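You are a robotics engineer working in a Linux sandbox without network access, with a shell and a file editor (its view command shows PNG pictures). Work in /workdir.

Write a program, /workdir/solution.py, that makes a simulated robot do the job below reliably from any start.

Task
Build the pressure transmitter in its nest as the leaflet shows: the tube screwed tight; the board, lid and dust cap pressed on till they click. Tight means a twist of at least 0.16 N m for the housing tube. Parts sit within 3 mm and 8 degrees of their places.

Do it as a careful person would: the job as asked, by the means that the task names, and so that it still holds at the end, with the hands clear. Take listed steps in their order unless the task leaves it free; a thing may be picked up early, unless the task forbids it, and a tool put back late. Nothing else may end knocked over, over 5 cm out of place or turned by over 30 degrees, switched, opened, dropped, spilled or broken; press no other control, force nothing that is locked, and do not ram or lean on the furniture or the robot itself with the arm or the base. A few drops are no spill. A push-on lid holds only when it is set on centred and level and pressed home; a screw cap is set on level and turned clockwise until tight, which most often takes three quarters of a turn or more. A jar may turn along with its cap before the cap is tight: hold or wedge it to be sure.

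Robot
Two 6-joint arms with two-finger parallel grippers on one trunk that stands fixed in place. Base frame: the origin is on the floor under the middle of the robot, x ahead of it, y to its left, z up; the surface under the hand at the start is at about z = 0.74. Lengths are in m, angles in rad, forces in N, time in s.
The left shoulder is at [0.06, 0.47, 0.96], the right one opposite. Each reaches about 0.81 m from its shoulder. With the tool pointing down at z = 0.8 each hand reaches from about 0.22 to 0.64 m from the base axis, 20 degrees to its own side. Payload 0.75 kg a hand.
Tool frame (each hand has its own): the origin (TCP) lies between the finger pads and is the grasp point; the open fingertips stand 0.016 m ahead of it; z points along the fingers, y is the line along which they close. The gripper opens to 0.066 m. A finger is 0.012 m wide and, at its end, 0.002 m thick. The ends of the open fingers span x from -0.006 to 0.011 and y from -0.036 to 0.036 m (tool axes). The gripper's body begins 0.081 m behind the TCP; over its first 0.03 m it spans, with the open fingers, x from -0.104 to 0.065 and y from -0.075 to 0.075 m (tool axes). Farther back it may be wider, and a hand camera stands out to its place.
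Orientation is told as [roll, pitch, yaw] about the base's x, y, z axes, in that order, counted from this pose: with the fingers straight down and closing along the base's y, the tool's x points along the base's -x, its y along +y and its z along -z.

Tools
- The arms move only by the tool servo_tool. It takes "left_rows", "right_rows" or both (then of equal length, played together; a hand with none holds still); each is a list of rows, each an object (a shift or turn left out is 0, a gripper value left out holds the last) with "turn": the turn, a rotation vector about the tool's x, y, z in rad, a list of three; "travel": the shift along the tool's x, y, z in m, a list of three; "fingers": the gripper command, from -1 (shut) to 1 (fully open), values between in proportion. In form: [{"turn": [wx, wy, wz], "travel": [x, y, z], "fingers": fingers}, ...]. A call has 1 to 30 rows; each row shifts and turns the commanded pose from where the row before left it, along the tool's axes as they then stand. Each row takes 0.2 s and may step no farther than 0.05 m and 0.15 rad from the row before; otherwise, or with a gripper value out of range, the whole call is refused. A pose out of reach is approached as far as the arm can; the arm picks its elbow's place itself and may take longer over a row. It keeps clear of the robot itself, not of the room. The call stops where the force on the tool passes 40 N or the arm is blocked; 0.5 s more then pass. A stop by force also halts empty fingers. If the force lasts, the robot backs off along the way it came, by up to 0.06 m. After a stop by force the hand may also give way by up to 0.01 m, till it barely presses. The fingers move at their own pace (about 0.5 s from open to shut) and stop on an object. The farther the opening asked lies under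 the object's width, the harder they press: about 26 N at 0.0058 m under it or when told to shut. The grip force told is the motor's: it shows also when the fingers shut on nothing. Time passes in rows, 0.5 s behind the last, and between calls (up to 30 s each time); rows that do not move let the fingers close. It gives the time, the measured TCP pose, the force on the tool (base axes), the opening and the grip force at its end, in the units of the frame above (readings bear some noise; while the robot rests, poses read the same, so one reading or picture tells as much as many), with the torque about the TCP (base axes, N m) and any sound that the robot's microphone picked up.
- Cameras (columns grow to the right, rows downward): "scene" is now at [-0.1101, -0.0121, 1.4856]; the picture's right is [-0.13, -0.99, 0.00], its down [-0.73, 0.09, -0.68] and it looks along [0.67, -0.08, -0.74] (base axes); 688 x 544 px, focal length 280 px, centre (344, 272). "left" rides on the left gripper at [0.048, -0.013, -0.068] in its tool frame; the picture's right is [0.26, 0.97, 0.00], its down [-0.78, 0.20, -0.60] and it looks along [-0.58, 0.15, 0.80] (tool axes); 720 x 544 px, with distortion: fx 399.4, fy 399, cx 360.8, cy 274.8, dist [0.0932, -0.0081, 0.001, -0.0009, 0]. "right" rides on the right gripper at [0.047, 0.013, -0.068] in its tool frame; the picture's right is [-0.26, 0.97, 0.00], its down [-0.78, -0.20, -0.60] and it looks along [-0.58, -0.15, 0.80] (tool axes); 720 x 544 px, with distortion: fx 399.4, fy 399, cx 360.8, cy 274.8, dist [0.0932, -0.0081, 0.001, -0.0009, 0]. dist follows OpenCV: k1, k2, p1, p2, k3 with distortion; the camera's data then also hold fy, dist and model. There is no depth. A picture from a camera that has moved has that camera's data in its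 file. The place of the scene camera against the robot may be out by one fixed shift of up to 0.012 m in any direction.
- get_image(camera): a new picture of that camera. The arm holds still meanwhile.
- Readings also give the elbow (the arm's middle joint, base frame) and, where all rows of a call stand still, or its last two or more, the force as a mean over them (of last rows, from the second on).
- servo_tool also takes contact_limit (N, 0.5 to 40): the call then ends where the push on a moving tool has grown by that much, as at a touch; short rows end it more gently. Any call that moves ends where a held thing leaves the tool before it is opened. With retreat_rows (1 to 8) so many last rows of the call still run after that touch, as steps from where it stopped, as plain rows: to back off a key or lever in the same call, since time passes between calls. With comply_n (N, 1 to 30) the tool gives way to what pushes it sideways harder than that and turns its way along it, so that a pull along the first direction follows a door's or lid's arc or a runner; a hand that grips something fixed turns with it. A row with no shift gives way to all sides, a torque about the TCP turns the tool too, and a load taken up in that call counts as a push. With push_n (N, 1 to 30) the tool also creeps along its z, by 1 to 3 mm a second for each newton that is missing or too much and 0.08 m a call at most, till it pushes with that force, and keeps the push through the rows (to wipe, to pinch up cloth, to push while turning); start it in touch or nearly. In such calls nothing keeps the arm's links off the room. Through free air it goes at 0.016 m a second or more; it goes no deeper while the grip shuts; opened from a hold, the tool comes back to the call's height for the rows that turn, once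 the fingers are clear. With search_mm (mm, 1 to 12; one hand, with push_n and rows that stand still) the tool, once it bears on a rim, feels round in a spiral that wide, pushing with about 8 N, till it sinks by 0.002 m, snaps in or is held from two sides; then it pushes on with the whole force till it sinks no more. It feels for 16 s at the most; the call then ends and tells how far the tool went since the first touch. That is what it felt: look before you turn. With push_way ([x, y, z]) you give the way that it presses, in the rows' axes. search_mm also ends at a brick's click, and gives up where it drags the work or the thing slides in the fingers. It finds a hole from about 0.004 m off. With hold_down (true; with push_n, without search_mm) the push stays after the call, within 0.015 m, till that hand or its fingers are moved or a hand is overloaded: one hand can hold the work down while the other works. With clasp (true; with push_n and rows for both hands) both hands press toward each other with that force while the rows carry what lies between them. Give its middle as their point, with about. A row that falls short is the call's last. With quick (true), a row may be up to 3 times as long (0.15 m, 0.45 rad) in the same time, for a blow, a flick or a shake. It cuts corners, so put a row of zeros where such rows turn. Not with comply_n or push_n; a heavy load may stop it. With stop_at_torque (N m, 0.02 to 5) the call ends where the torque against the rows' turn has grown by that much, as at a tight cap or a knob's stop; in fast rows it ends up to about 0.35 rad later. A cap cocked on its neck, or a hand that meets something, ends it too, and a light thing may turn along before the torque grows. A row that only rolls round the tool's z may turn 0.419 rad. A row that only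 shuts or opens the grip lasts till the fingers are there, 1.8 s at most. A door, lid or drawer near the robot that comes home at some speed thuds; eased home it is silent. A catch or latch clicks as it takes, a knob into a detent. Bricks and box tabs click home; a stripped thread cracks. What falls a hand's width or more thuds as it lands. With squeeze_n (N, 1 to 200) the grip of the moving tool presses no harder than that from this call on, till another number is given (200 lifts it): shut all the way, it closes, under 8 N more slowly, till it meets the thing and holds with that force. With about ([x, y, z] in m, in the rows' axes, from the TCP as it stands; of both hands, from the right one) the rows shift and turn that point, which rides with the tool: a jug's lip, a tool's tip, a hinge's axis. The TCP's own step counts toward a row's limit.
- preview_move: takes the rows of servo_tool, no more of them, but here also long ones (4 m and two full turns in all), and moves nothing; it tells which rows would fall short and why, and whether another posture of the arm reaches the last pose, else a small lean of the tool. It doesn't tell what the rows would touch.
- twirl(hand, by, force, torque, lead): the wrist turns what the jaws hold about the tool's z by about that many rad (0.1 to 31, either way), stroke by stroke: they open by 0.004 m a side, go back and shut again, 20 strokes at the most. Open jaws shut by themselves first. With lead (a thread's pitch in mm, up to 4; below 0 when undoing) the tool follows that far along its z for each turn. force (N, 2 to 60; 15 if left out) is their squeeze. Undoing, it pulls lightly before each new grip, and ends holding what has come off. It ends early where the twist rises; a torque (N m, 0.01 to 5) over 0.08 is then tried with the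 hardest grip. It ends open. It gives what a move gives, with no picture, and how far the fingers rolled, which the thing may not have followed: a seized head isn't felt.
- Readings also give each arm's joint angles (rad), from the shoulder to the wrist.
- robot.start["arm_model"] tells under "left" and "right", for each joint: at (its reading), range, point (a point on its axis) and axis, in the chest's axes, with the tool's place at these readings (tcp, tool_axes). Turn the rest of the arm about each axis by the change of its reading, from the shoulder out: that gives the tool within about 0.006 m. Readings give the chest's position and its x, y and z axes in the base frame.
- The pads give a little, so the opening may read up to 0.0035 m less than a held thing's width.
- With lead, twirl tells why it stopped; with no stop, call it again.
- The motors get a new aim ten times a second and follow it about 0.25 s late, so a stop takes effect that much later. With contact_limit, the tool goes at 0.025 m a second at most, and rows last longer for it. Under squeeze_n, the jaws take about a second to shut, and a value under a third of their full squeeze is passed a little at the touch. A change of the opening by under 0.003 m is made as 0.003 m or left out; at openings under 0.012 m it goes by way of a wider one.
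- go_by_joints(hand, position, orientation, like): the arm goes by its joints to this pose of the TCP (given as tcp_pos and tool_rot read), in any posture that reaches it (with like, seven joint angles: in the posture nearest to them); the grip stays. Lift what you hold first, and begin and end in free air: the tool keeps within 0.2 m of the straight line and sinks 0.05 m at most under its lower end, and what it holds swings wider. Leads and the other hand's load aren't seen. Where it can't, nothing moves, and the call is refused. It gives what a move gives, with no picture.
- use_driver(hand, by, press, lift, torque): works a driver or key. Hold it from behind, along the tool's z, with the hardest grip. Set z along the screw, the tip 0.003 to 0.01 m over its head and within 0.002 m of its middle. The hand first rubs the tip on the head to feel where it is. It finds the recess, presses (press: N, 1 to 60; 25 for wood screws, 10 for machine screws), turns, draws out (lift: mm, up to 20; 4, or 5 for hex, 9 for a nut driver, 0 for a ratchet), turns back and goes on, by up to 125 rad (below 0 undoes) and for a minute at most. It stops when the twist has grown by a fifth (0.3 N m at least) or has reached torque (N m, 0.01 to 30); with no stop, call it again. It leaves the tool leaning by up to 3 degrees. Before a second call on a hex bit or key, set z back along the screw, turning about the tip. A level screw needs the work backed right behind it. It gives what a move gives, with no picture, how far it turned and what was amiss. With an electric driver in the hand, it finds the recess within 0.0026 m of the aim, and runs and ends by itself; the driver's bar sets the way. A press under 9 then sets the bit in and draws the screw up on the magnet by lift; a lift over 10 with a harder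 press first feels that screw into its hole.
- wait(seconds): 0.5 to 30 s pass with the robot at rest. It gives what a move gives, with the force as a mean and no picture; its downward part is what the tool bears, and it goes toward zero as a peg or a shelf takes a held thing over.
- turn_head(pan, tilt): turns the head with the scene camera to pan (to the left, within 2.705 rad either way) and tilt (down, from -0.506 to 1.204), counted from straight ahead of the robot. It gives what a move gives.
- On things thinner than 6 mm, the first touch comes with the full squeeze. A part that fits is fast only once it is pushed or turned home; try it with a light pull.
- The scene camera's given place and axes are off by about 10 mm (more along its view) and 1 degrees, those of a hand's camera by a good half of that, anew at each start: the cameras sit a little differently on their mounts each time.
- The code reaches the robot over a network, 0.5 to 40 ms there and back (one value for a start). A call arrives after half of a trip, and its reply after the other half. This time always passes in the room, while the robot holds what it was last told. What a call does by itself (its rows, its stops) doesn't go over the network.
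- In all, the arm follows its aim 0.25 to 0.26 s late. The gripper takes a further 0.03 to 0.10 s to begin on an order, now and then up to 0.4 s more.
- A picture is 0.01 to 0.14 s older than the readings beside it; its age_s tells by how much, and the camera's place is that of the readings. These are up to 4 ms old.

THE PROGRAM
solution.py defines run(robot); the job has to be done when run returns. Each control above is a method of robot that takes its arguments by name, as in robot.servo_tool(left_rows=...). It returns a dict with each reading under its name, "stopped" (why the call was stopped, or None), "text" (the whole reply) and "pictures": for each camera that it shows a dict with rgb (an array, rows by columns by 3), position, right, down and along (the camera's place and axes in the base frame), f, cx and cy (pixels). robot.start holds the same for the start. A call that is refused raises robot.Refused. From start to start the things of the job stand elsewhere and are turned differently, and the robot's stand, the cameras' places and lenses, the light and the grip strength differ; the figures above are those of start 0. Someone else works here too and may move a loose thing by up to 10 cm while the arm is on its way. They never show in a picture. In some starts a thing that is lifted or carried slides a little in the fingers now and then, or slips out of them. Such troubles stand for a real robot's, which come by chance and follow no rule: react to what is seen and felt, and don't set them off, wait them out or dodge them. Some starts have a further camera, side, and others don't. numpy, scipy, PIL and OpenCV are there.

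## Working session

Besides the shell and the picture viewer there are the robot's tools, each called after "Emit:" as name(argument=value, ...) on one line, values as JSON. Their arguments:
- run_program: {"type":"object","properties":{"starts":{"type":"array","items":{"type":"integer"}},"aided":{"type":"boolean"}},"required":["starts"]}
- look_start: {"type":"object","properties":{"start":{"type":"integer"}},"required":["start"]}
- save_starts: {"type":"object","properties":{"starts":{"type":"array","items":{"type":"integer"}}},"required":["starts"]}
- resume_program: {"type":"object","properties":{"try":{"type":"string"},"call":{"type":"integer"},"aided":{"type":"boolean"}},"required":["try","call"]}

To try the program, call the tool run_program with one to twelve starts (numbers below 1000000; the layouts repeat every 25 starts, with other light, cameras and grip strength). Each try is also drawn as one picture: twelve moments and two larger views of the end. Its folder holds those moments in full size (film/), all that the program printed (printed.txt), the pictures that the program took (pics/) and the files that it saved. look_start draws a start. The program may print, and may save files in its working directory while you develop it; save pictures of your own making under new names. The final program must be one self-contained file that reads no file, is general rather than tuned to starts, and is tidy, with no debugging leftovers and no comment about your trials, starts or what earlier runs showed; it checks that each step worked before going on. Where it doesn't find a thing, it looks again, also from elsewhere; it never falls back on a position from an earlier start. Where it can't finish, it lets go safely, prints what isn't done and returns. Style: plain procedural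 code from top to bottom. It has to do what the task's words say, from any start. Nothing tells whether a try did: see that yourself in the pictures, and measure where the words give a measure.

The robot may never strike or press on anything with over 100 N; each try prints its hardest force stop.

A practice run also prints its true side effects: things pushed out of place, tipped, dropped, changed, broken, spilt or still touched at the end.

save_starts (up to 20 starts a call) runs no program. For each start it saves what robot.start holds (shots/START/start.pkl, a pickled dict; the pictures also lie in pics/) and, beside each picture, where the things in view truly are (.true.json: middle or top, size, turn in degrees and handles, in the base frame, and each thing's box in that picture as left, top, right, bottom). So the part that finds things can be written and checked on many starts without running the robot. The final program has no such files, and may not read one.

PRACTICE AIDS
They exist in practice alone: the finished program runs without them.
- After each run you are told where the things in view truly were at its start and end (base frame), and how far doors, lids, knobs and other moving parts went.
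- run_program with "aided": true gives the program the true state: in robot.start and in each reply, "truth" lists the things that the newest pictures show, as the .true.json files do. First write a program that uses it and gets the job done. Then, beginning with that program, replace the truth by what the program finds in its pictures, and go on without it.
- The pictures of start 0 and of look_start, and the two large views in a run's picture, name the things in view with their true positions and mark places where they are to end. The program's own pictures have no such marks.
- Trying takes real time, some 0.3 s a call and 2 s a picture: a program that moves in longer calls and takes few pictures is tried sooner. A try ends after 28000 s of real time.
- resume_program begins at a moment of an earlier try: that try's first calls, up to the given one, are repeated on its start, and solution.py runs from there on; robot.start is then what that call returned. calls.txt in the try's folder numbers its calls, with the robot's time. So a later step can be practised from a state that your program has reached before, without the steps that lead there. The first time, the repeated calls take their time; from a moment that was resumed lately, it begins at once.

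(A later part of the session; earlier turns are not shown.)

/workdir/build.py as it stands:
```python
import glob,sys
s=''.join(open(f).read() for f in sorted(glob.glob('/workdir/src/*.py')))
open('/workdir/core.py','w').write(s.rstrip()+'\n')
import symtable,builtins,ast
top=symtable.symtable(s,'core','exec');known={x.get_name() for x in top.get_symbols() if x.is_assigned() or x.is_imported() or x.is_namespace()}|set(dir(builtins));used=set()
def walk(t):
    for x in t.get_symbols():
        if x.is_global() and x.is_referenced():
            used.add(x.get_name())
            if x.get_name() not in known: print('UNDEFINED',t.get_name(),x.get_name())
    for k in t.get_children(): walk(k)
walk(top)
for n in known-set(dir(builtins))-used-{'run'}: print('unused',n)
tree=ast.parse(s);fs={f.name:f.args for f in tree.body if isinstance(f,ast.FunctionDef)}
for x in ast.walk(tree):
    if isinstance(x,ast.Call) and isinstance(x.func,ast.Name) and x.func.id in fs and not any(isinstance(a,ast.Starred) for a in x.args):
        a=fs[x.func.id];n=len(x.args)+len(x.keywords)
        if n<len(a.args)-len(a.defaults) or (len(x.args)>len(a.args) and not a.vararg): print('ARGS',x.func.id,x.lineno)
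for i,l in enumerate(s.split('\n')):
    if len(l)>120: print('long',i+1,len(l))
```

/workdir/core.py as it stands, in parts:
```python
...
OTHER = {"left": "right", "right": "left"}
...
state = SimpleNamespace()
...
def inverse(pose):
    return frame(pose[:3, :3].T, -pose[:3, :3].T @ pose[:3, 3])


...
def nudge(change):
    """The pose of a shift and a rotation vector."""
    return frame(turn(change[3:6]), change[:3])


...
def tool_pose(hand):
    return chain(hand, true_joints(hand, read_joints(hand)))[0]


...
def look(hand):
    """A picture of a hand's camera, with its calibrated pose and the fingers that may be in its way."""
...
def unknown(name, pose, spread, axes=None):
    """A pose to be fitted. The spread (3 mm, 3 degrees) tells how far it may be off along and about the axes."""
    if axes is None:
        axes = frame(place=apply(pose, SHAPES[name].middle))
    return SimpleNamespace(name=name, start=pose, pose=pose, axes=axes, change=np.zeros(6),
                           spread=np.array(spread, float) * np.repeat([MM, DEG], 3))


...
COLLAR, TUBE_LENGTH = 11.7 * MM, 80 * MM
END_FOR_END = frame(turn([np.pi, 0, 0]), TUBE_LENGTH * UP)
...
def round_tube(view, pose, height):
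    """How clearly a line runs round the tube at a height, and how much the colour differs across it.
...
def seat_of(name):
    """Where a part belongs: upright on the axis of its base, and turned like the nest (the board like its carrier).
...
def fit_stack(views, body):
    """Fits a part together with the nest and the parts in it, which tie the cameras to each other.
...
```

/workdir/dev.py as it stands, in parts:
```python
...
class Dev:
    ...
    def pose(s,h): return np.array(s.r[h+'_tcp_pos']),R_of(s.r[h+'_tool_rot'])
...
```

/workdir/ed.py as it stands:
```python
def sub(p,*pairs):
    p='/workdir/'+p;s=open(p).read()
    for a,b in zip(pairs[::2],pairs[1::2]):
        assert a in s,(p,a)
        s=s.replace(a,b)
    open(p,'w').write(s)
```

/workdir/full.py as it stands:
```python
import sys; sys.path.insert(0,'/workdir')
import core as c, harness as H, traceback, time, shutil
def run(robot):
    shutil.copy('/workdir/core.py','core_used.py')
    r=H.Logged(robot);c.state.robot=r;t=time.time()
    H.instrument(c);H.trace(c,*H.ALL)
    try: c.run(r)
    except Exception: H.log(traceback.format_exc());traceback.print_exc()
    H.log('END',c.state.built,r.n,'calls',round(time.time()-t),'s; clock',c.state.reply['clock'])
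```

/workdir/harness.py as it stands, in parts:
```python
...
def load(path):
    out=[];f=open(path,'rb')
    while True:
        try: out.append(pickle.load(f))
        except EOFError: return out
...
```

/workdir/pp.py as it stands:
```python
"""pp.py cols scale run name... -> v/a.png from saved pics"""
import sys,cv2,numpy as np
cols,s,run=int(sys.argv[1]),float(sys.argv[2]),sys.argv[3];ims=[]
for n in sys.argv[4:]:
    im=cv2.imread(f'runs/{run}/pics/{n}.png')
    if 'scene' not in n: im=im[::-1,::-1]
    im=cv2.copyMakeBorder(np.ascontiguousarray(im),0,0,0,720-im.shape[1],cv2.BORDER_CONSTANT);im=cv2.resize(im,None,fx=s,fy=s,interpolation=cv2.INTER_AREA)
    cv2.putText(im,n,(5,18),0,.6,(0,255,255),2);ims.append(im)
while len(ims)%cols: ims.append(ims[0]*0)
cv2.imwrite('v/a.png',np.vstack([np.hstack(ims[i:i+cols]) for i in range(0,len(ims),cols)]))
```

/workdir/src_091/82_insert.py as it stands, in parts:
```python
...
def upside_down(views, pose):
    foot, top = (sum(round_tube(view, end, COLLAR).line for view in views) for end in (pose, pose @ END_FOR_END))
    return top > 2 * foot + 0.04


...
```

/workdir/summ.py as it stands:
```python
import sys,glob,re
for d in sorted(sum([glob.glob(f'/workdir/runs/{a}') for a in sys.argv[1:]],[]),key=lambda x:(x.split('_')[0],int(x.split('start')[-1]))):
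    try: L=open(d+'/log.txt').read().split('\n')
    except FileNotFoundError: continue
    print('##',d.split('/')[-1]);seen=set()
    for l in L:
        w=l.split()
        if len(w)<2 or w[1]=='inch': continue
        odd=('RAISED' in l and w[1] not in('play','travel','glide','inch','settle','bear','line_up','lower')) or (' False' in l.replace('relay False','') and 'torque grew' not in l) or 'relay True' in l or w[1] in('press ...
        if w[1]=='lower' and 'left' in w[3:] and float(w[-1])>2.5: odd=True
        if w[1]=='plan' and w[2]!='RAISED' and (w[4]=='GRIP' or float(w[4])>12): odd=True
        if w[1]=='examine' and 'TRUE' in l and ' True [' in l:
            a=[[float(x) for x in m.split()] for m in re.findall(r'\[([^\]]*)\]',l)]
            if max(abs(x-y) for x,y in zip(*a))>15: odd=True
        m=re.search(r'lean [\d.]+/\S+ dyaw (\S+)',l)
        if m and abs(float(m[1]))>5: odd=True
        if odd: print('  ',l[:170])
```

```bash
cd /workdir && grep -v " inch \| bear " runs/094_start211/log.txt | awk '$1>=325 && $1<=460' | cut -c1-190; head -20 runs/094_start211/log.txt | grep tube; echo; grep -v " bear " runs/094_start216/log.txt | awk '$1>=100 && $1<=122' | cut -c1-170; ls runs/094_start211/fits | grep "^036[0-9]"
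```

```text
327 insert left  
332 inspect  True board rel [  0.   -0.4   0.3 -16.3  -0.5  -0.5] sup 0.70 
332 fasten  True board
332 note_built   board
337 plan   tube cost 9.44 left relay False q [-1.08  1.02  1.09 -0.17  0.29  0.22] [-0.55  0.82  1.29 -1.    1.01 -1.31] w40 skew 0.00
340 resight   tube True [ 379.66 -139.99  760.25] lean 90 
342 resight   tube True [ 379.14 -139.18  760.51] lean 91 
346 settle left True 3 calls [-0.3  0.4 -1.   1.6  1.6  4.6]
351 settle left True 4 calls [-0.6  0.1 -0.2 -0.5  3.3 -0.1]
352 set_fingers left True -> 39.4 32.6N
353 pick left  
355 watch left True 
357 gauge left True rel [-0.6 -1.  84.  -7.3 -5.5 -0. ] intool [3.62 0.5  4.89] axis [ 742.   -6. -670.] sup 0.73
361 settle left True 4 calls [ 0.4  0.  -0.1  1.9 -6.2 -7.8]
363 gauge left RAISED Lost() w39.4
363 line_up left RAISED Lost() w39.4
363 insert left RAISED Lost() w39.4
378 lower left  11 calls left 2.4
381 set_down left  
381 empty left  
384 examine   tube True [461.9  219.36 779.15] lean 0 
384 fasten  False tube
388 inspect  True loaded carrier rel [  0.3   0.1  -0.1  -7.3  -1.1 -22.3] sup 0.80 
388 note_built   loaded carrier
393 plan   tube cost 0.82 left relay False q [-0.56  0.52  1.75  0.02  0.66 -0.05] [-0.81  0.78  1.1   0.01  1.06 -0.03] w40 skew 0.00
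396 resight   tube True [461.54 219.55 780.14] lean 1 
398 resight   tube True [461.82 220.09 779.73] lean 1 
404 settle left True 5 calls [ 0.3 -0.1 -0.2 -2.6 -1.1  2.5]
412 settle left True 7 calls [-0.1  0.2 -0.6  1.1  1.3  1.6]
413 set_fingers left True -> 39.4 33.6N
414 pick left  
416 watch left True 
418 gauge left True rel [-1.  -1.7 82.5 -3.6  7.7  0. ] intool [ 3.63  0.04 17.37] axis [-211.    2. -977.] sup 0.70
424 settle left True 6 calls [ 0.6  0.  -0.9 -1.9 -2.4 -0. ]
426 gauge left True rel [-0.6 -0.1 74.9  1.6  6.   0. ] intool [ 3.58  0.03 17.41] axis [-214.    4. -977.] sup 0.72
426 line_up left True 
62 examine   tube True [ 377.43 -139.13  759.82] lean 91 

100 inch right True [ 0.5 -0.6 -1.5 -3.3 -2.5 -0.7] z762.8 push 0 F[-5.3, -3.9, 0.6] w40.7
101 inch right True [ 0.4 -0.8 -0.6 -2.5 -2.3 -0.6] z761.4 push 0 F[-4.7, -3.2, 0.6] w40.7
102 inch right True [ 0.4  0.1  0.9  0.5 -2.9 -1.6] z758.5 push 0 F[-3.5, -2.2, -0.6] w40.7
103 inch right True [ 0.2  0.3 -0.3  1.5 -3.3 -0.5] z756.7 push 0 F[-8.1, -5.1, 0.0] w40.7
104 inch right True [ 0.6  0.4 -0.5  3.5 -6.6  3.1] z755.2 push 0 F[-9.3, -5.6, -0.1] w40.7
105 inch right True [-0.2 -0.6 -1.6 -1.6  0.7 -3.7] z754.9 push 0 F[-1.2, -1.9, 2.9] w40.7
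106 inch right True [-0.1 -0.6 -1.7 -1.   2.5 -8. ] z754.6 push 0 F[-9.6, -7.3, 4.7] w40.7
107 inch right True [-0.2 -0.6 -2.  -1.1  2.7 -7.9] z754.6 push 0 F[-10.4, -7.3, 5.0] w40.7
108 inch right True [-0.1 -0.7 -2.  -0.9  2.6 -8.1] z754.6 push 0 F[-6.7, -6.9, 4.7] w40.7
109 inch right True [ -0.1  -0.3  -1.7   1.2   4.1 -10.6] z754.3 push 2 F[-5.4, -4.4, 8.1] w40.7
110 inch right True [ -0.2  -0.4  -2.    1.4   3.9 -10.9] z754.3 push 3 F[-11.7, -8.1, 8.5] w40.7
111 inch right True [ -0.1  -0.3  -2.1   1.6   2.3 -11. ] z754.4 push 4 F[-13.3, -8.6, 9.6] w40.7
111 lower right  21 calls left 4.5
114 insert right  
115 travel right False 
115 travel right False 
119 inspect  True port rel [ 0.1 -0.2 -0.3  1.4 -0.9  3.8] sup 0.81 
119 fasten  True port
119 note_built   port
0363_473_tube.jpg
```

```bash
cd /workdir && ls runs/094_start211/fits | grep "^035[5-9]"; python3 -c "
import cv2,glob,numpy as np
f=sorted(glob.glob('runs/094_start211/fits/0357_*')+glob.glob('runs/094_start211/fits/0363_*'))
cv2.imwrite('v/a.png',np.vstack([cv2.imread(x) for x in f]))"; python3 - <<'E'
import harness as H
L=H.load('/workdir/runs/094_start216/replies.pkl')
for i in range(112,120):
    n,k,r=L[i];print(i,n,list(k)[:2],r['right_tcp_pos'],r['left_tcp_pos'],r['stopped'])
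E
```

```text
0357_466_tube.jpg
112 servo_tool ['right_rows'] [0.4553, -0.1087, 0.7973] [0.3884, -0.0216, 0.8126] None
113 servo_tool ['right_rows', 'squeeze_n'] [0.4552, -0.1087, 0.7973] [0.3884, -0.0215, 0.8125] None
114 servo_tool ['right_rows'] [0.4562, -0.1092, 0.8374] [0.3884, -0.0215, 0.8123] None
115 servo_tool ['right_rows', 'squeeze_n'] [0.4562, -0.1092, 0.8375] [0.3883, -0.0215, 0.8122] None
116 servo_tool ['right_rows'] [0.3795, -0.1771, 0.8073] [0.3883, -0.0214, 0.8118] None
117 servo_tool ['left_rows'] [0.3793, -0.1774, 0.8068] [0.3781, -0.022, 0.805] NoneTraceback (most recent call last):
  File "<stdin>", line 4, in <module>
KeyError: 'right_tcp_pos'
```

View /workdir/v/a.png

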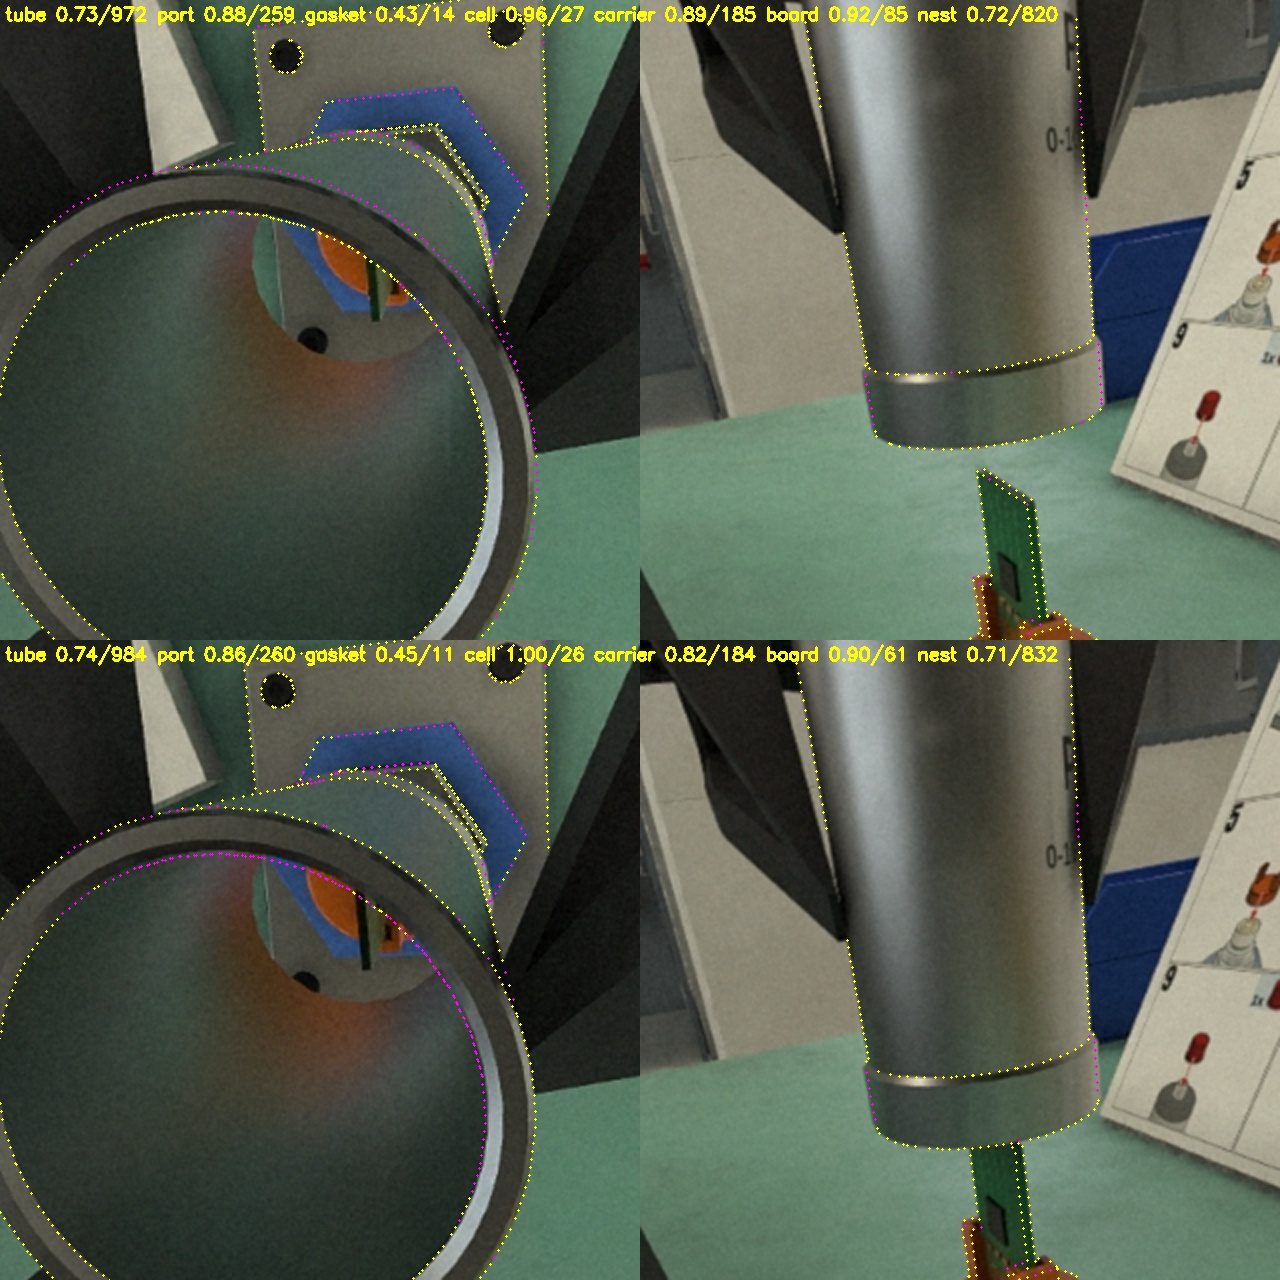

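```bash
cd /workdir && sed -n '/^def look(/,/^def [a-z_]*(/p;/^def view_of(/,/^def [a-z_]*(/p' core.py | head -50; cat > t64.py <<'E'
import os;os.environ['OMP_NUM_THREADS']=os.environ['OPENBLAS_NUM_THREADS']='1'
import pickle,glob,sys,re,core as c,harness as H,numpy as np,cv2
from core import *
class R:
    def __init__(s,L): s.L=L
    def get_image(s,**k):
        s.i+=1;assert s.L[s.i][1]==k,(s.L[s.i][:2],k);return s.L[s.i][2]
for d in sorted(sum([glob.glob('runs/'+a) for a in sys.argv[1:]],[])):
    L=H.load(d+'/replies.pkl');n,st=pickle.load(open(d+'/ck_board.pkl','rb'));vars(state).update(st);n2=pickle.load(open(d+'/ck_tube.pkl','rb'))[0]
    state.robot=R(L);state.things.pop('tube');out=[]
    for l in open(d+'/log.txt'):
        m=re.match(r'(\d+) gauge (\w+) (True rel \[([^\]]*)\]|RAISED)',l)
        if m and n<int(m[1])<n2:
            i,h=int(m[1]),m[2];rel=np.array(m[4].split(),float)/1000 if m[4] else np.array([0,0,.074,0,0,0])
            state.reply=L[i-2][2];state.robot.i=i-2;pose=seat_of('tube')@nudge(rel);state.held={h:('tube',inverse(tool_pose(h))@pose)}
            views=[look(h),look(OTHER[h])];body=fit_stack(views,unknown('tube',pose,(1,1,1,1,1,.01)))[0]
            out.append(' '.join('%.3f/%.3f'%tuple(round_tube(v,e,COLLAR).line for e in (body.pose,body.pose@END_FOR_END)) for v in views))
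    print(d[5:],' | '.join(out[:4]))
E
timeout 560 python3 t64.py '094*' '092*'
```

```text
def view_of(picture):
    left, _, right = np.linalg.svd(np.c_[picture["right"], picture["down"], picture["along"]])
    image = cv2.GaussianBlur(picture["rgb"].astype(np.float32), (0, 0), 0.7)
    soft = cv2.GaussianBlur(image, (0, 0), 1.0)
    return SimpleNamespace(rgb=picture["rgb"], image=image, pose=frame(left @ right, picture["position"]),
                           slopes=(cv2.Sobel(soft, -1, 1, 0) / 8, cv2.Sobel(soft, -1, 0, 1) / 8),
                           focal=np.array([picture["f"], picture.get("fy", picture["f"])]),
                           centre=np.array([picture["cx"], picture["cy"]]),
                           dist=np.array(picture.get("dist", np.zeros(5)), float), fingers=[])


def camera_pose(hand, joints, errors=None):
def look(hand):
    """A picture of a hand's camera, with its calibrated pose and the fingers that may be in its way."""
    view = view_of(state.robot.get_image(camera=hand)["pictures"][hand])
    view.hand, view.width = hand, opening(hand)
    view.joints = solve_joints(hand, view.pose @ inverse(state.mount[hand]))
    view.tool = chain(hand, true_joints(hand, view.joints))[0]
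    view.pose = camera_pose(hand, view.joints)
    view.fingers = finger_poses(view.tool, view.width) + finger_poses(tool_pose(OTHER[hand]), opening(OTHER[hand]))
    return view


def hidden(name, pose, eye, points, margin=0.0):
092_start189 0.729/0.028 0.212/0.007 | 0.739/0.028 0.205/0.007
092_start197 0.692/0.027 0.294/0.007 | 0.800/0.046 0.313/0.012 | 0.742/0.034 0.320/0.012
092_start198 0.007/0.007 0.415/0.014 | 0.007/0.007 0.456/0.017 | 0.007/0.007 0.431/0.016
092_start199 0.007/0.033 0.285/0.005 | 0.007/0.035 0.252/0.008
092_start200 0.007/0.039 0.208/0.015 | 0.007/0.034 0.213/0.008
092_start201 0.007/0.024 0.257/0.007 | 0.007/0.025 0.259/0.010
092_start202 0.505/0.029 0.226/0.007 | 0.446/0.030 0.215/0.008 | 0.007/0.031 0.065/0.006
092_start203 0.589/0.029 0.133/0.007 | 0.603/0.032 0.133/0.007
092_start204 0.007/0.064 0.191/0.011 | 0.007/0.068 0.168/0.011
092_start205 0.007/0.007 0.219/0.007 | 0.007/0.007 0.214/0.007
092_start206 0.007/0.007 0.295/0.007 | 0.007/0.007 0.307/0.007
092_start207 0.007/0.023 0.333/0.007 | 0.007/0.027 0.324/0.007
094_start208 0.502/0.020 0.247/0.005 | 0.471/0.019 0.235/0.007
094_start209 0.007/0.005 0.285/0.016 | 0.007/0.006 0.209/0.013
094_start210 0.702/0.014 0.361/0.008 | 0.734/0.012 0.347/0.008
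094_start211 0.007/0.007 0.373/0.007 | 0.007/0.007 0.384/0.901 | 0.060/0.020 0.269/0.014 | 0.062/0.022 0.208/0.014
094_start212 0.378/0.032 0.230/0.007 | 0.358/0.033 0.188/0.007 | 0.349/0.030 0.200/0.007
094_start213 0.007/0.007 0.406/0.009 | 0.007/0.007 0.377/0.009 | 0.007/0.007 0.333/0.009
094_start214 0.501/0.023 0.176/0.007 | 0.568/0.030 0.161/0.007
094_start215 0.412/0.050 0.256/0.010 | 0.414/0.053 0.237/0.007
094_start216 0.007/0.010 0.206/0.007 | 0.007/0.010 0.185/0.007
094_start217 0.007/0.022 0.238/0.007 | 0.007/0.023 0.256/0.007
094_start218 0.007/0.025 0.181/0.007 | 0.007/0.023 0.147/0.007
094_start219 0.692/0.020 0.143/0.007 | 0.695/0.026 0.143/0.007
```

```bash
cd /workdir && python3 - <<'E'
from ed import sub
sub('src/82_insert.py','''    foot, top = (sum(round_tube(view, end, COLLAR).line for view in views) for end in (pose, pose @ END_FOR_END))
    return top > 2 * foot + 0.04
''','''    """Whether the held tube shows a collar at its top, and none at its foot to the watching camera."""
    top = sum(round_tube(view, pose @ END_FOR_END, COLLAR).line for view in views)
    return top > 0.08 and round_tube(views[1], pose, COLLAR).line < 0.04
''')
E
python3 build.py && cp full.py solution.py
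```

```text
(no output)
```

Emit:
run_program(starts=[220,221,222,223,224,225,226,227,228,229,230,231])

```text
start 220: the program ran to its end; ended at 1175 s after 779 calls; force stops 0; side effects: none; picture: runs/095_start220/film.png
truly, at the start (base frame, m): pressure port middle [0.485, 0.198, 0.76], turned 79.0 degrees; sealing gasket middle [0.575, 0.212, 0.772], turned -63.0 degrees; measuring cell middle [0.556, -0.085, 0.747], turned 99.0 degrees; board carrier middle [0.492, 0.098, 0.752], turned 154.0 degrees; circuit board middle [0.59, 0.18, 0.781], turned -63.0 degrees; housing tube middle [0.39, -0.008, 0.761], turned -146.0 degrees; connector lid middle [0.485, -0.12, 0.754], turned -60.0 degrees; dust cap middle [0.465, -0.178, 0.748], turned -88.0 degrees; parts holder middle [0.57, 0.221, 0.757], turned -63.0 degrees
truly, at the end (base frame, m): pressure port middle [0.5, 0.0, 0.777], turned -91.0 degrees; housing tube middle [0.5, 0.0, 0.825], turned 178.0 degrees; connector lid middle [0.5, 0.0, 0.873], turned -60.0 degrees; dust cap middle [0.5, 0.0, 0.883], turned -89.0 degrees; parts holder middle [0.571, 0.221, 0.757], turned -63.0 degrees
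The transmitter is built.

start 221: the program ran to its end; ended at 1193 s after 794 calls; force stops 0; side effects: none; picture: runs/095_start221/film.png
truly, at the start (base frame, m): pressure port middle [0.321, 0.218, 0.766], turned -114.0 degrees; sealing gasket middle [0.517, 0.221, 0.772], turned -57.0 degrees; measuring cell middle [0.571, -0.019, 0.747], turned 156.0 degrees; board carrier middle [0.518, 0.082, 0.752], turned 136.0 degrees; circuit board middle [0.536, 0.191, 0.781], turned -57.0 degrees; housing tube middle [0.489, -0.079, 0.761], turned -8.0 degrees; connector lid middle [0.32, -0.253, 0.754], turned -174.0 degrees; dust cap middle [0.446, -0.285, 0.748], turned 28.0 degrees; parts holder middle [0.511, 0.229, 0.757], turned -57.0 degrees; transmitter leaflet middle [0.739, 0.124, 0.873], turned -86.0 degrees
truly, at the end (base frame, m): pressure port middle [0.45, 0.0, 0.777], turned -151.0 degrees; housing tube middle [0.45, 0.0, 0.825], turned 63.0 degrees; connector lid middle [0.45, 0.0, 0.873], turned 142.0 degrees; dust cap middle [0.45, 0.0, 0.883], turned 40.0 degrees; parts holder middle [0.513, 0.228, 0.757], turned -56.0 degrees
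The transmitter is built.

start 222: the program ran to its end; ended at 1293 s after 840 calls; force stops 0; side effects: none; picture: runs/095_start222/film.png
truly, at the start (base frame, m): pressure port middle [0.577, 0.298, 0.766], turned 153.0 degrees; sealing gasket middle [0.553, 0.161, 0.772], turned -68.0 degrees; measuring cell middle [0.39, -0.04, 0.747], turned -137.0 degrees; board carrier middle [0.29, 0.142, 0.752], turned 20.0 degrees; circuit board middle [0.566, 0.129, 0.781], turned -68.0 degrees; housing tube middle [0.633, -0.33, 0.761], turned 26.0 degrees; connector lid middle [0.452, -0.22, 0.754], turned -133.0 degrees; dust cap middle [0.59, 0.059, 0.748], turned 54.0 degrees; parts holder middle [0.55, 0.171, 0.757], turned -68.0 degrees
truly, at the end (base frame, m): pressure port middle [0.5, 0.0, 0.777], turned -91.0 degrees; housing tube middle [0.5, 0.0, 0.825], turned -173.0 degrees; connector lid middle [0.5, 0.0, 0.873], turned -106.0 degrees; dust cap middle [0.5, 0.0, 0.883], turned 59.0 degrees
The transmitter is built.

start 223: the program ran to its end; ended at 1068 s after 695 calls; force stops 0; side effects: none; picture: runs/095_start223/film.png
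truly, at the start (base frame, m): pressure port middle [0.427, 0.084, 0.766], turned -110.0 degrees; sealing gasket middle [0.428, 0.221, 0.772], turned -76.0 degrees; measuring cell middle [0.481, -0.117, 0.747], turned -12.0 degrees; board carrier middle [0.553, 0.344, 0.752], turned -37.0 degrees; circuit board middle [0.436, 0.187, 0.781], turned -76.0 degrees; housing tube middle [0.356, -0.08, 0.761], turned 151.0 degrees; connector lid middle [0.384, 0.011, 0.754], turned -158.0 degrees; dust cap middle [0.355, -0.178, 0.748], turned -141.0 degrees; parts holder middle [0.426, 0.23, 0.757], turned -76.0 degrees; transmitter leaflet middle [0.699, -0.107, 0.873], turned -92.0 degrees
truly, at the end (base frame, m): pressure port middle [0.45, 0.0, 0.777], turned 149.0 degrees; housing tube middle [0.45, 0.0, 0.825], turned 178.0 degrees; connector lid middle [0.45, 0.0, 0.873], turned -158.0 degrees; dust cap middle [0.45, 0.0, 0.883], turned -118.0 degrees; parts holder middle [0.426, 0.231, 0.757], turned -76.0 degrees
The transmitter is built.

start 224: the program ran to its end; ended at 1062 s after 677 calls; force stops 0; side effects: none; picture: runs/095_start224/film.png
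truly, at the start (base frame, m): pressure port middle [0.338, 0.02, 0.766], turned 70.0 degrees; sealing gasket middle [0.413, 0.233, 0.772], turned -116.0 degrees; measuring cell middle [0.425, 0.026, 0.747], turned 106.0 degrees; board carrier middle [0.547, 0.095, 0.752], turned 176.0 degrees; circuit board middle [0.397, 0.201, 0.781], turned -116.0 degrees; housing tube middle [0.59, -0.232, 0.761], turned 90.0 degrees; connector lid middle [0.27, -0.152, 0.754], turned -37.0 degrees; dust cap middle [0.362, -0.077, 0.748], turned 152.0 degrees; parts holder middle [0.417, 0.242, 0.757], turned -116.0 degrees; transmitter leaflet middle [0.737, 0.051, 0.873], turned -76.0 degrees
truly, at the end (base frame, m): pressure port middle [0.45, 0.1, 0.777], turned 88.0 degrees; housing tube middle [0.45, 0.1, 0.825], turned -115.0 degrees; connector lid middle [0.45, 0.1, 0.873], turned 9.0 degrees; dust cap middle [0.45, 0.1, 0.883], turned -180.0 degrees; parts holder middle [0.417, 0.241, 0.757], turned -116.0 degrees
The transmitter is built.

start 225: the program ran to its end; ended at 1051 s after 711 calls; force stops 0; side effects: none; picture: runs/095_start225/film.png
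truly, at the start (base frame, m): pressure port middle [0.354, 0.103, 0.766], turned 108.0 degrees; sealing gasket middle [0.497, 0.217, 0.772], turned -84.0 degrees; measuring cell middle [0.35, 0.226, 0.747], turned -161.0 degrees; board carrier middle [0.388, -0.038, 0.752], turned 143.0 degrees; circuit board middle [0.501, 0.182, 0.781], turned -84.0 degrees; housing tube middle [0.398, -0.266, 0.761], turned 33.0 degrees; connector lid middle [0.479, -0.174, 0.754], turned -147.0 degrees; dust cap middle [0.555, -0.16, 0.748], turned -34.0 degrees; parts holder middle [0.496, 0.227, 0.757], turned -84.0 degrees
truly, at the end (base frame, m): pressure port middle [0.45, 0.0, 0.777], turned 89.0 degrees; housing tube middle [0.45, 0.0, 0.825], turned -72.0 degrees; connector lid middle [0.45, 0.0, 0.873], turned -131.0 degrees; dust cap middle [0.45, 0.0, 0.883], turned -21.0 degrees; parts holder middle [0.497, 0.227, 0.757], turned -83.0 degrees
The transmitter is built.

start 226: the program ran to its end; ended at 1034 s after 699 calls; force stops 0; side effects: none; picture: runs/095_start226/film.png
truly, at the start (base frame, m): pressure port middle [0.543, 0.083, 0.766], turned -62.0 degrees; sealing gasket middle [0.438, 0.134, 0.772], turned -91.0 degrees; measuring cell middle [0.451, 0.256, 0.747], turned -76.0 degrees; board carrier middle [0.513, -0.044, 0.752], turned 55.0 degrees; circuit board middle [0.438, 0.099, 0.781], turned -91.0 degrees; housing tube middle [0.414, -0.259, 0.761], turned -66.0 degrees; connector lid middle [0.445, -0.16, 0.754], turned 113.0 degrees; dust cap middle [0.515, -0.115, 0.748], turned 138.0 degrees; transmitter leaflet middle [0.712, -0.106, 0.873], turned -88.0 degrees; parts holder middle [0.438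, 0.144, 0.757], turned -91.0 degrees
truly, at the end (base frame, m): pressure port middle [0.45, 0.0, 0.777], turned -151.0 degrees; housing tube middle [0.45, 0.0, 0.825], turned -70.0 degrees; connector lid middle [0.45, 0.0, 0.873], turned 110.0 degrees; dust cap middle [0.45, 0.0, 0.883], turned 149.0 degrees; parts holder middle [0.439, 0.143, 0.757], turned -90.0 degrees
The transmitter is built.

start 227: the program ran to its end; ended at 1069 s after 686 calls; force stops 0; side effects: none; picture: runs/095_start227/film.png
truly, at the start (base frame, m): pressure port middle [0.399, 0.102, 0.766], turned 15.0 degrees; sealing gasket middle [0.501, 0.256, 0.772], turned -81.0 degrees; measuring cell middle [0.607, 0.18, 0.747], turned -77.0 degrees; board carrier middle [0.558, 0.077, 0.752], turned 55.0 degrees; circuit board middle [0.507, 0.221, 0.781], turned -81.0 degrees; housing tube middle [0.565, -0.004, 0.761], turned -27.0 degrees; connector lid middle [0.518, -0.179, 0.754], turned 6.0 degrees; dust cap middle [0.447, -0.019, 0.748], turned -178.0 degrees; parts holder middle [0.5, 0.266, 0.757], turned -81.0 degrees
truly, at the end (base frame, m): pressure port middle [0.5, 0.1, 0.777], turned 29.0 degrees; housing tube middle [0.5, 0.1, 0.825], turned 48.0 degrees; connector lid middle [0.5, 0.1, 0.873], turned 91.0 degrees; dust cap middle [0.5, 0.1, 0.883], turned -178.0 degrees; parts holder middle [0.501, 0.266, 0.757], turned -80.0 degrees
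The transmitter is built.

start 228: the program ran to its end; ended at 1132 s after 736 calls; force stops 0; side effects: none; picture: runs/095_start228/film.png
truly, at the start (base frame, m): pressure port middle [0.434, 0.228, 0.766], turned 107.0 degrees; sealing gasket middle [0.327, 0.066, 0.772], turned -106.0 degrees; measuring cell middle [0.476, -0.009, 0.747], turned 17.0 degrees; board carrier middle [0.577, 0.052, 0.752], turned -95.0 degrees; circuit board middle [0.318, 0.032, 0.781], turned -106.0 degrees; housing tube middle [0.547, -0.249, 0.761], turned 16.0 degrees; connector lid middle [0.384, -0.267, 0.754], turned -139.0 degrees; dust cap middle [0.447, -0.287, 0.748], turned -92.0 degrees; parts holder middle [0.33, 0.076, 0.757], turned -106.0 degrees
truly, at the end (base frame, m): pressure port middle [0.45, -0.1, 0.777], turned -32.0 degrees; housing tube middle [0.45, -0.1, 0.825], turned 162.0 degrees; connector lid middle [0.45, -0.1, 0.873], turned -124.0 degrees; dust cap middle [0.45, -0.1, 0.883], turned -78.0 degrees; parts holder middle [0.33, 0.076, 0.757], turned -106.0 degrees
The transmitter is built.

start 229: the program ran to its end; ended at 1082 s after 740 calls; force stops 0; side effects: none; picture: runs/095_start229/film.png
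truly, at the start (base frame, m): pressure port middle [0.465, 0.311, 0.766], turned 5.0 degrees; sealing gasket middle [0.556, 0.26, 0.772], turned -84.0 degrees; measuring cell middle [0.65, 0.239, 0.747], turned 136.0 degrees; board carrier middle [0.558, 0.391, 0.752], turned -36.0 degrees; circuit board middle [0.559, 0.225, 0.781], turned -84.0 degrees; housing tube middle [0.474, 0.115, 0.761], turned -97.0 degrees; connector lid middle [0.375, -0.188, 0.754], turned 160.0 degrees; dust cap middle [0.607, -0.261, 0.748], turned -76.0 degrees; parts holder middle [0.555, 0.269, 0.757], turned -84.0 degrees
truly, at the end (base frame, m): pressure port middle [0.55, 0.05, 0.777], turned 149.0 degrees; housing tube middle [0.55, 0.05, 0.825], turned 99.0 degrees; connector lid middle [0.55, 0.05, 0.873], turned -93.0 degrees; dust cap middle [0.55, 0.05, 0.883], turned 1.0 degrees; parts holder middle [0.555, 0.27, 0.757], turned -84.0 degrees
The transmitter is built.

start 230: the program ran to its end; ended at 1190 s after 734 calls; force stops 0; side effects: none; picture: runs/095_start230/film.png
truly, at the start (base frame, m): pressure port middle [0.561, 0.115, 0.766], turned 52.0 degrees; sealing gasket middle [0.362, 0.168, 0.772], turned -100.0 degrees; measuring cell middle [0.506, 0.235, 0.747], turned -155.0 degrees; board carrier middle [0.522, 0.305, 0.752], turned 88.0 degrees; circuit board middle [0.356, 0.133, 0.781], turned -100.0 degrees; housing tube middle [0.43, -0.073, 0.761], turned -108.0 degrees; connector lid middle [0.542, -0.104, 0.754], turned -63.0 degrees; dust cap middle [0.523, -0.249, 0.748], turned -11.0 degrees; parts holder middle [0.364, 0.178, 0.757], turned -100.0 degrees; transmitter leaflet middle [0.757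, 0.096, 0.873], turned -96.0 degrees
truly, at the end (base frame, m): pressure port middle [0.45, 0.05, 0.777], turned 28.0 degrees; housing tube middle [0.45, 0.05, 0.825], turned -166.0 degrees; connector lid middle [0.45, 0.05, 0.873], turned -51.0 degrees; dust cap middle [0.45, 0.05, 0.883], turned 15.0 degrees; parts holder middle [0.364, 0.177, 0.757], turned -99.0 degrees
The transmitter is built.

start 231: the program ran to its end; ended at 1132 s after 730 calls; force stops 0; side effects: none; picture: runs/095_start231/film.png
truly, at the start (base frame, m): pressure port middle [0.464, 0.131, 0.766], turned -159.0 degrees; sealing gasket middle [0.492, 0.24, 0.772], turned -73.0 degrees; measuring cell middle [0.589, 0.249, 0.747], turned 109.0 degrees; board carrier middle [0.558, 0.123, 0.752], turned -140.0 degrees; circuit board middle [0.502, 0.207, 0.781], turned -73.0 degrees; housing tube middle [0.436, -0.182, 0.761], turned -147.0 degrees; connector lid middle [0.55, -0.008, 0.754], turned -133.0 degrees; dust cap middle [0.299, 0.032, 0.748], turned -71.0 degrees; parts holder middle [0.489, 0.25, 0.757], turned -73.0 degrees; transmitter leaflet middle [0.757, 0.043, 0.873], turned -98.0 degrees
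truly, at the end (base frame, m): pressure port middle [0.45, 0.05, 0.777], turned 149.0 degrees; housing tube middle [0.45, 0.05, 0.825], turned -154.0 degrees; connector lid middle [0.45, 0.05, 0.873], turned -117.0 degrees; dust cap middle [0.45, 0.05, 0.883], turned -53.0 degrees; parts holder middle [0.489, 0.25, 0.757], turned -73.0 degrees
The transmitter is built.
```

```bash
cd /workdir && cp core.py solution.py && python3 summ.py '095*' | grep -v "relay True\|fasten  False\|press_with_tips\|END \['port', 'gasket', 'cell', 'carrier', 'board', 'tube', 'lid', 'cap'" | cut -c1-150
```

```text
## 095_start220
## 095_start221
## 095_start222
   81 pick left RAISED Lost() w0.0
   157 set_down right RAISED Lost() w0.0
## 095_start223
## 095_start224
   287 travel left False 
## 095_start225
## 095_start226
## 095_start227
## 095_start228
   51 examine   port False [444.   240.   763.85] lean 143 
   56 find   port True [352.28 177.46 758.31] lean 90 
   101 lower left  5 calls left 7.1
## 095_start229
## 095_start230
## 095_start231
   188 resight   cell False [588.77 249.83 745.91] lean 0 
   188 pick left RAISED Lost() w62.1
```

```bash
cd /workdir && ls runs/095_start228/pics | grep png | head -44 | tr '\n' ' '; grep -c HEARD runs/095_start228/log.txt; grep HEARD runs/095_start228/log.txt | head -5; head -12 runs/095_start228/log.txt | cut -c1-120; python3 - <<'E'
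import harness as H
L=H.load('/workdir/runs/095_start228/replies.pkl')
for i in range(1,54):
    n,k,r=L[i]
    if 'left_tcp_pos' in r and n!='turn_head': print(i,r['left_tcp_pos'],r['right_tcp_pos'],end=' | ')
E
```

```text
000_left.png 000_right.png 000_scene.png 004_scene.png 006_left.png 008_left.png 011_left.png 013_left.png 016_left.png 018_left.png 021_left.png 023_left.png 026_left.png 032_right.png 034_right.png 037_right.png 039_right.png 042_right.png 044_right.png 047_right.png 049_right.png 052_right.png 056_scene.png 057_scene.png 060_left.png 062_left.png 066_scene.png 068_left.png 071_left.png 076_right.png 078_right.png 081_right.png 083_right.png 086_scene.png 090_left.png 092_left.png 127_right.png 131_scene.png 134_right.png 136_right.png 154_right.png 155_left.png 164_right.png 165_left.png 3
401 HEARD  snap
644 HEARD  snap
725 HEARD  snap
49 examine   holder True [329.91  78.85 755.76] lean 0 
51 examine   port False [444.   240.   763.85] lean 143 
56 examine   port True [352.28 177.46 758.31] lean 90 
56 find   port True [352.28 177.46 758.31] lean 90 
58 examine   carrier True [575.99  58.55 751.95] lean 0 
62 examine   cell True [477.82  -4.9  746.43] lean 0 
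64 examine   tube True [ 552.06 -245.27  758.86] lean 90 
66 examine   lid True [ 386.72 -264.03  754.03] lean 0 
68 examine   cap True [ 448.98 -284.19  747.91] lean 0 
68 take_stock   
== checkpoint stock after call 68
71 plan   port cost 13.04 left relay True q [-0.44  0.78  1.7  -0.86  1.18  2.45] [-0.89  1.    1.12 -0.89  0.93 -1.42] 
1 [0.3016, 0.4494, 1.0017] [0.355, -0.2193, 1.053] | 2 [0.3014, 0.4494, 1.0012] [0.3016, -0.4503, 1.0014] | 5 [0.3011, 0.4495, 1.0009] [0.301, -0.4503, 1.001] | 7 [0.3014, 0.4495, 1.0008] [0.3009, -0.4503, 1.0009] | 9 [0.3509, -0.0257, 0.9035] [0.3003, -0.4501, 1.0003] | 11 [0.3798, -0.0456, 0.8426] [0.3001, -0.4501, 1.0003] | 13 [0.3516, -0.0812, 0.8488] [0.3, -0.4501, 1.0003] | 15 [0.3885, -0.0503, 0.8439] [0.3, -0.4502, 1.0003] | 17 [0.4397, -0.001, 0.8471] [0.2999, -0.4502, 1.0003] | 19 [0.4815, -0.0043, 0.8587] [0.2999, -0.4502, 1.0004] | 21 [0.3236, -0.1284, 0.8626] [0.2998, -0.4502, 1.0005] | 23 [0.2991, 0.4387, 1.003] [0.2998, -0.4502, 1.0006] | 24 [0.2988, 0.4386, 1.003] [0.2998, -0.4502, 1.0006] | 25 [0.2989, 0.4388, 1.0031] [0.2998, -0.4502, 1.0006] | 26 [0.299, 0.4388, 1.0031] [0.2998, -0.4502, 1.0006] | 28 [0.2991, 0.4388, 1.0032] [0.2998, -0.4502, 1.0006] | 30 [0.3, 0.4389, 1.004] [0.35, -0.1522, 0.9238] | 32 [0.3002, 0.439, 1.0041] [0.3667, -0.152, 0.8428] | 34 [0.3003, 0.4391, 1.0041] [0.4269, -0.1676, 0.8446] | 36 [0.3004, 0.4392, 1.0041] [0.4145, -0.1182, 0.8437] | 38 [0.3005, 0.4392, 1.0041] [0.3804, -0.0883, 0.8401] | 40 [0.3008, 0.4392, 1.0041] [0.3371, -0.047, 0.8575] | 42 [0.3009, 0.4393, 1.0041] [0.4594, -0.2046, 0.8454] | 44 [0.3009, 0.4393, 1.004] [0.2974, -0.4531, 0.9984] | 45 [0.3009, 0.4393, 1.004] [0.2968, -0.4531, 0.9983] | 48 [0.2742, 0.1221, 0.8567] [0.2964, -0.4526, 0.9988] | 50 [0.3928, 0.2479, 0.8421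] [0.2964, -0.4526, 0.9991] | 52 [0.3031, 0.4405, 1.0057] [0.2964, -0.4527, 0.9992] | 53 [0.3026, 0.4408, 1.0043] [0.2964, -0.4527, 0.9992] | 
```

```bash
cd /workdir && python3 pp.py 2 0.9 095_start228 057_scene 060_left 062_left 071_left
```

```text
(no output)
```

View /workdir/v/a.png

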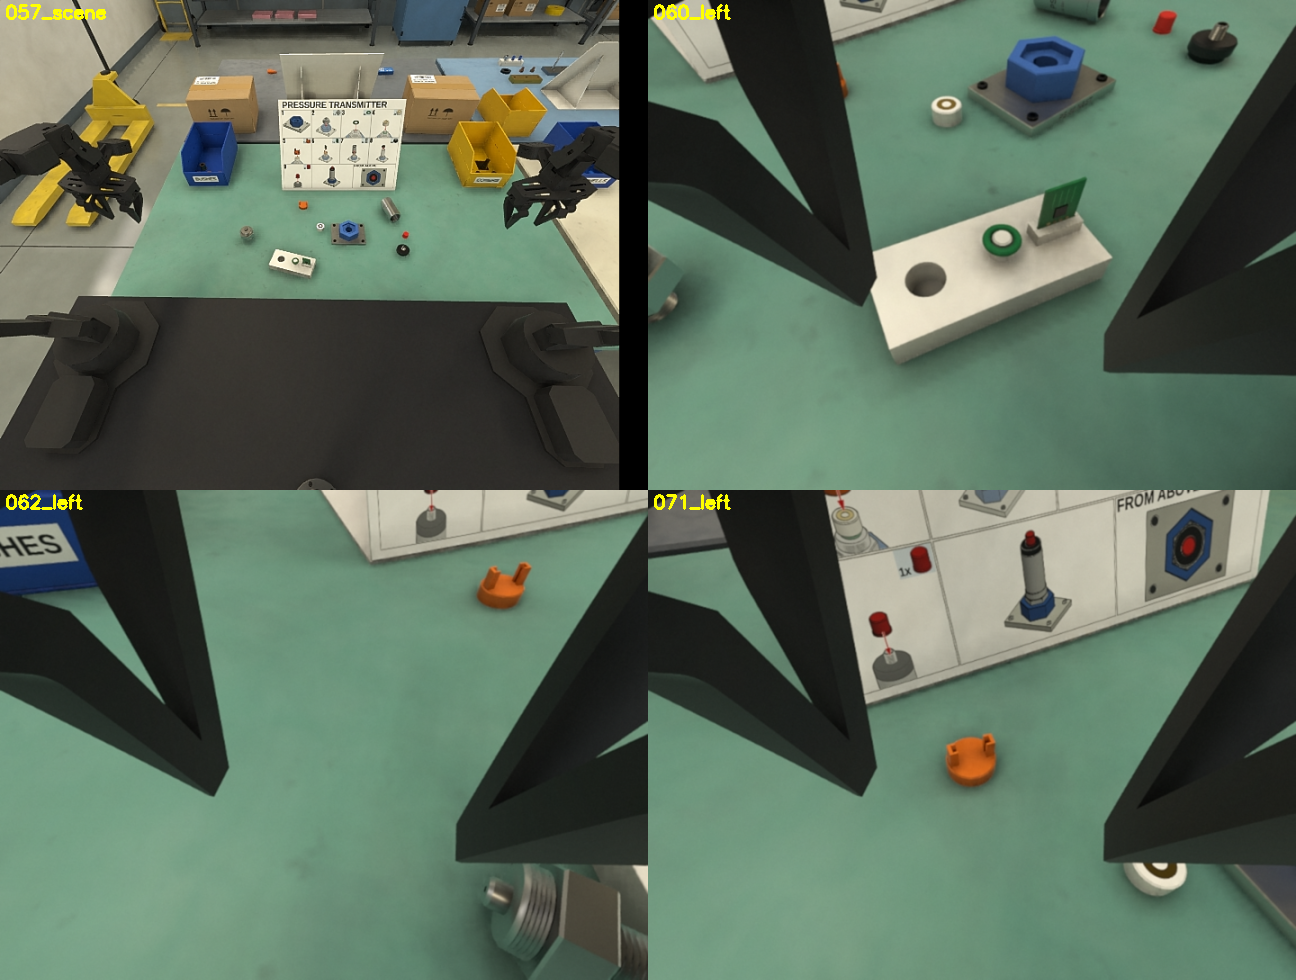

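```bash
cd /workdir && python3 build.py && cp core.py solution.py && cp core.py fallback_096.py && md5sum solution.py && grep -n "^import\|^from\|print(\|open(\|pickle\|truth\|imwrite\|sleep" solution.py; grep -n -i "trial\|debug\|earlier run\|starts\b\|layout\|TODO" solution.py; grep -n "^\s*#" solution.py; awk 'length>120' solution.py | wc -l; wc -l solution.py; python3 -c "import solution; print(solution.run)"
```

```text
13ec55c92c7b64cf022d3bb11c5e1568  solution.py
7:import contextlib
8:import functools
9:import itertools
10:from types import SimpleNamespace
12:import cv2
13:import numpy as np
14:from scipy.optimize import least_squares
15:from scipy.spatial import ConvexHull
16:from scipy.spatial.transform import Rotation
2048:        print(f"Stopped: {reason}.")
2052:    print(f"Not done: {', '.join(missing())}." if missing() else "The transmitter is built.")
786:    """The body, fitted from the best of several starts within its spread."""
1043:        trial = SimpleNamespace(**{**vars(view), "pose": shift(z=height * MM) @ view.pose})
1044:        seen = next(pose for _, pose in spot(trial, "nest", nest[:3, 3], np.array([0.07, 0.07]), 2 * MM, [0])
1047:        trial.pose, trial.fingers = nest @ inverse(aligned(trial, "nest", seen)[1]) @ trial.pose, []
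1048:        tries.append((place_camera(trial, (12, 12, 10, 8, 8, 5, 4, 3, 2, 2)), trial))
1656:        starts = np.array([slanted(heading * DEG, slant * DEG, top - behind * way) @ shift(*-lower_corner(slant))
1658:        strokes = np.array([shift(z=0.02) @ starts, starts, shift(*0.045 * way) @ starts])
38:# ---------------------------------------------------------------- poses
97:# ---------------------------------------------------------------- shapes
172:# The three straight edges that the hand's camera sees of a fingertip, in the tool frame with the fingers shut.
176:# ---------------------------------------------------------------- arms
177:# Joints: waist, shoulder, elbow, forearm roll, wrist pitch, wrist roll, counted alike for both arms.
429:# ---------------------------------------------------------------- keeping clear
430:# The room is a map of heights over the bench. It includes the plate on which the arms stand.
558:# ---------------------------------------------------------------- fitting shapes to pictures
796:# ---------------------------------------------------------------- spotting things by their colour
801:# The turn about its axis after which a thing looks the same (0 for a round one), in degrees.
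803:# The leans at which a thing can rest on the bench, in degrees, the likeliest first.
957:# ---------------------------------------------------------------- calibration
958:# The errors of an arm: 6 joint offsets, 6 sags per metre of lever, and 6 for the camera's seat on the gripper.
1098:# ---------------------------------------------------------------- finding the loose things
1102:# The distance, slant and swivel from which a hand looks at a thing.
1280:# ---------------------------------------------------------------- choosing grips
1288:# Each part sits on its base, its foot this much higher (rise), and is clear of the stack when lifted by its entry. It
1289:# is gripped at a height, across a width, and lowered to so far above its seat (stop); the stack guides it once it is
1290:# near that. The loaded carrier is the carrier with the board clicked in.
1504:# ---------------------------------------------------------------- picking up and setting down
1671:# ---------------------------------------------------------------- building the stack
1842:# ---------------------------------------------------------------- screwing
1917:# ---------------------------------------------------------------- the job
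1919:# The seconds after which no further move is begun.
0
2052 solution.py
<function run at 0x7fb235362c00>
```

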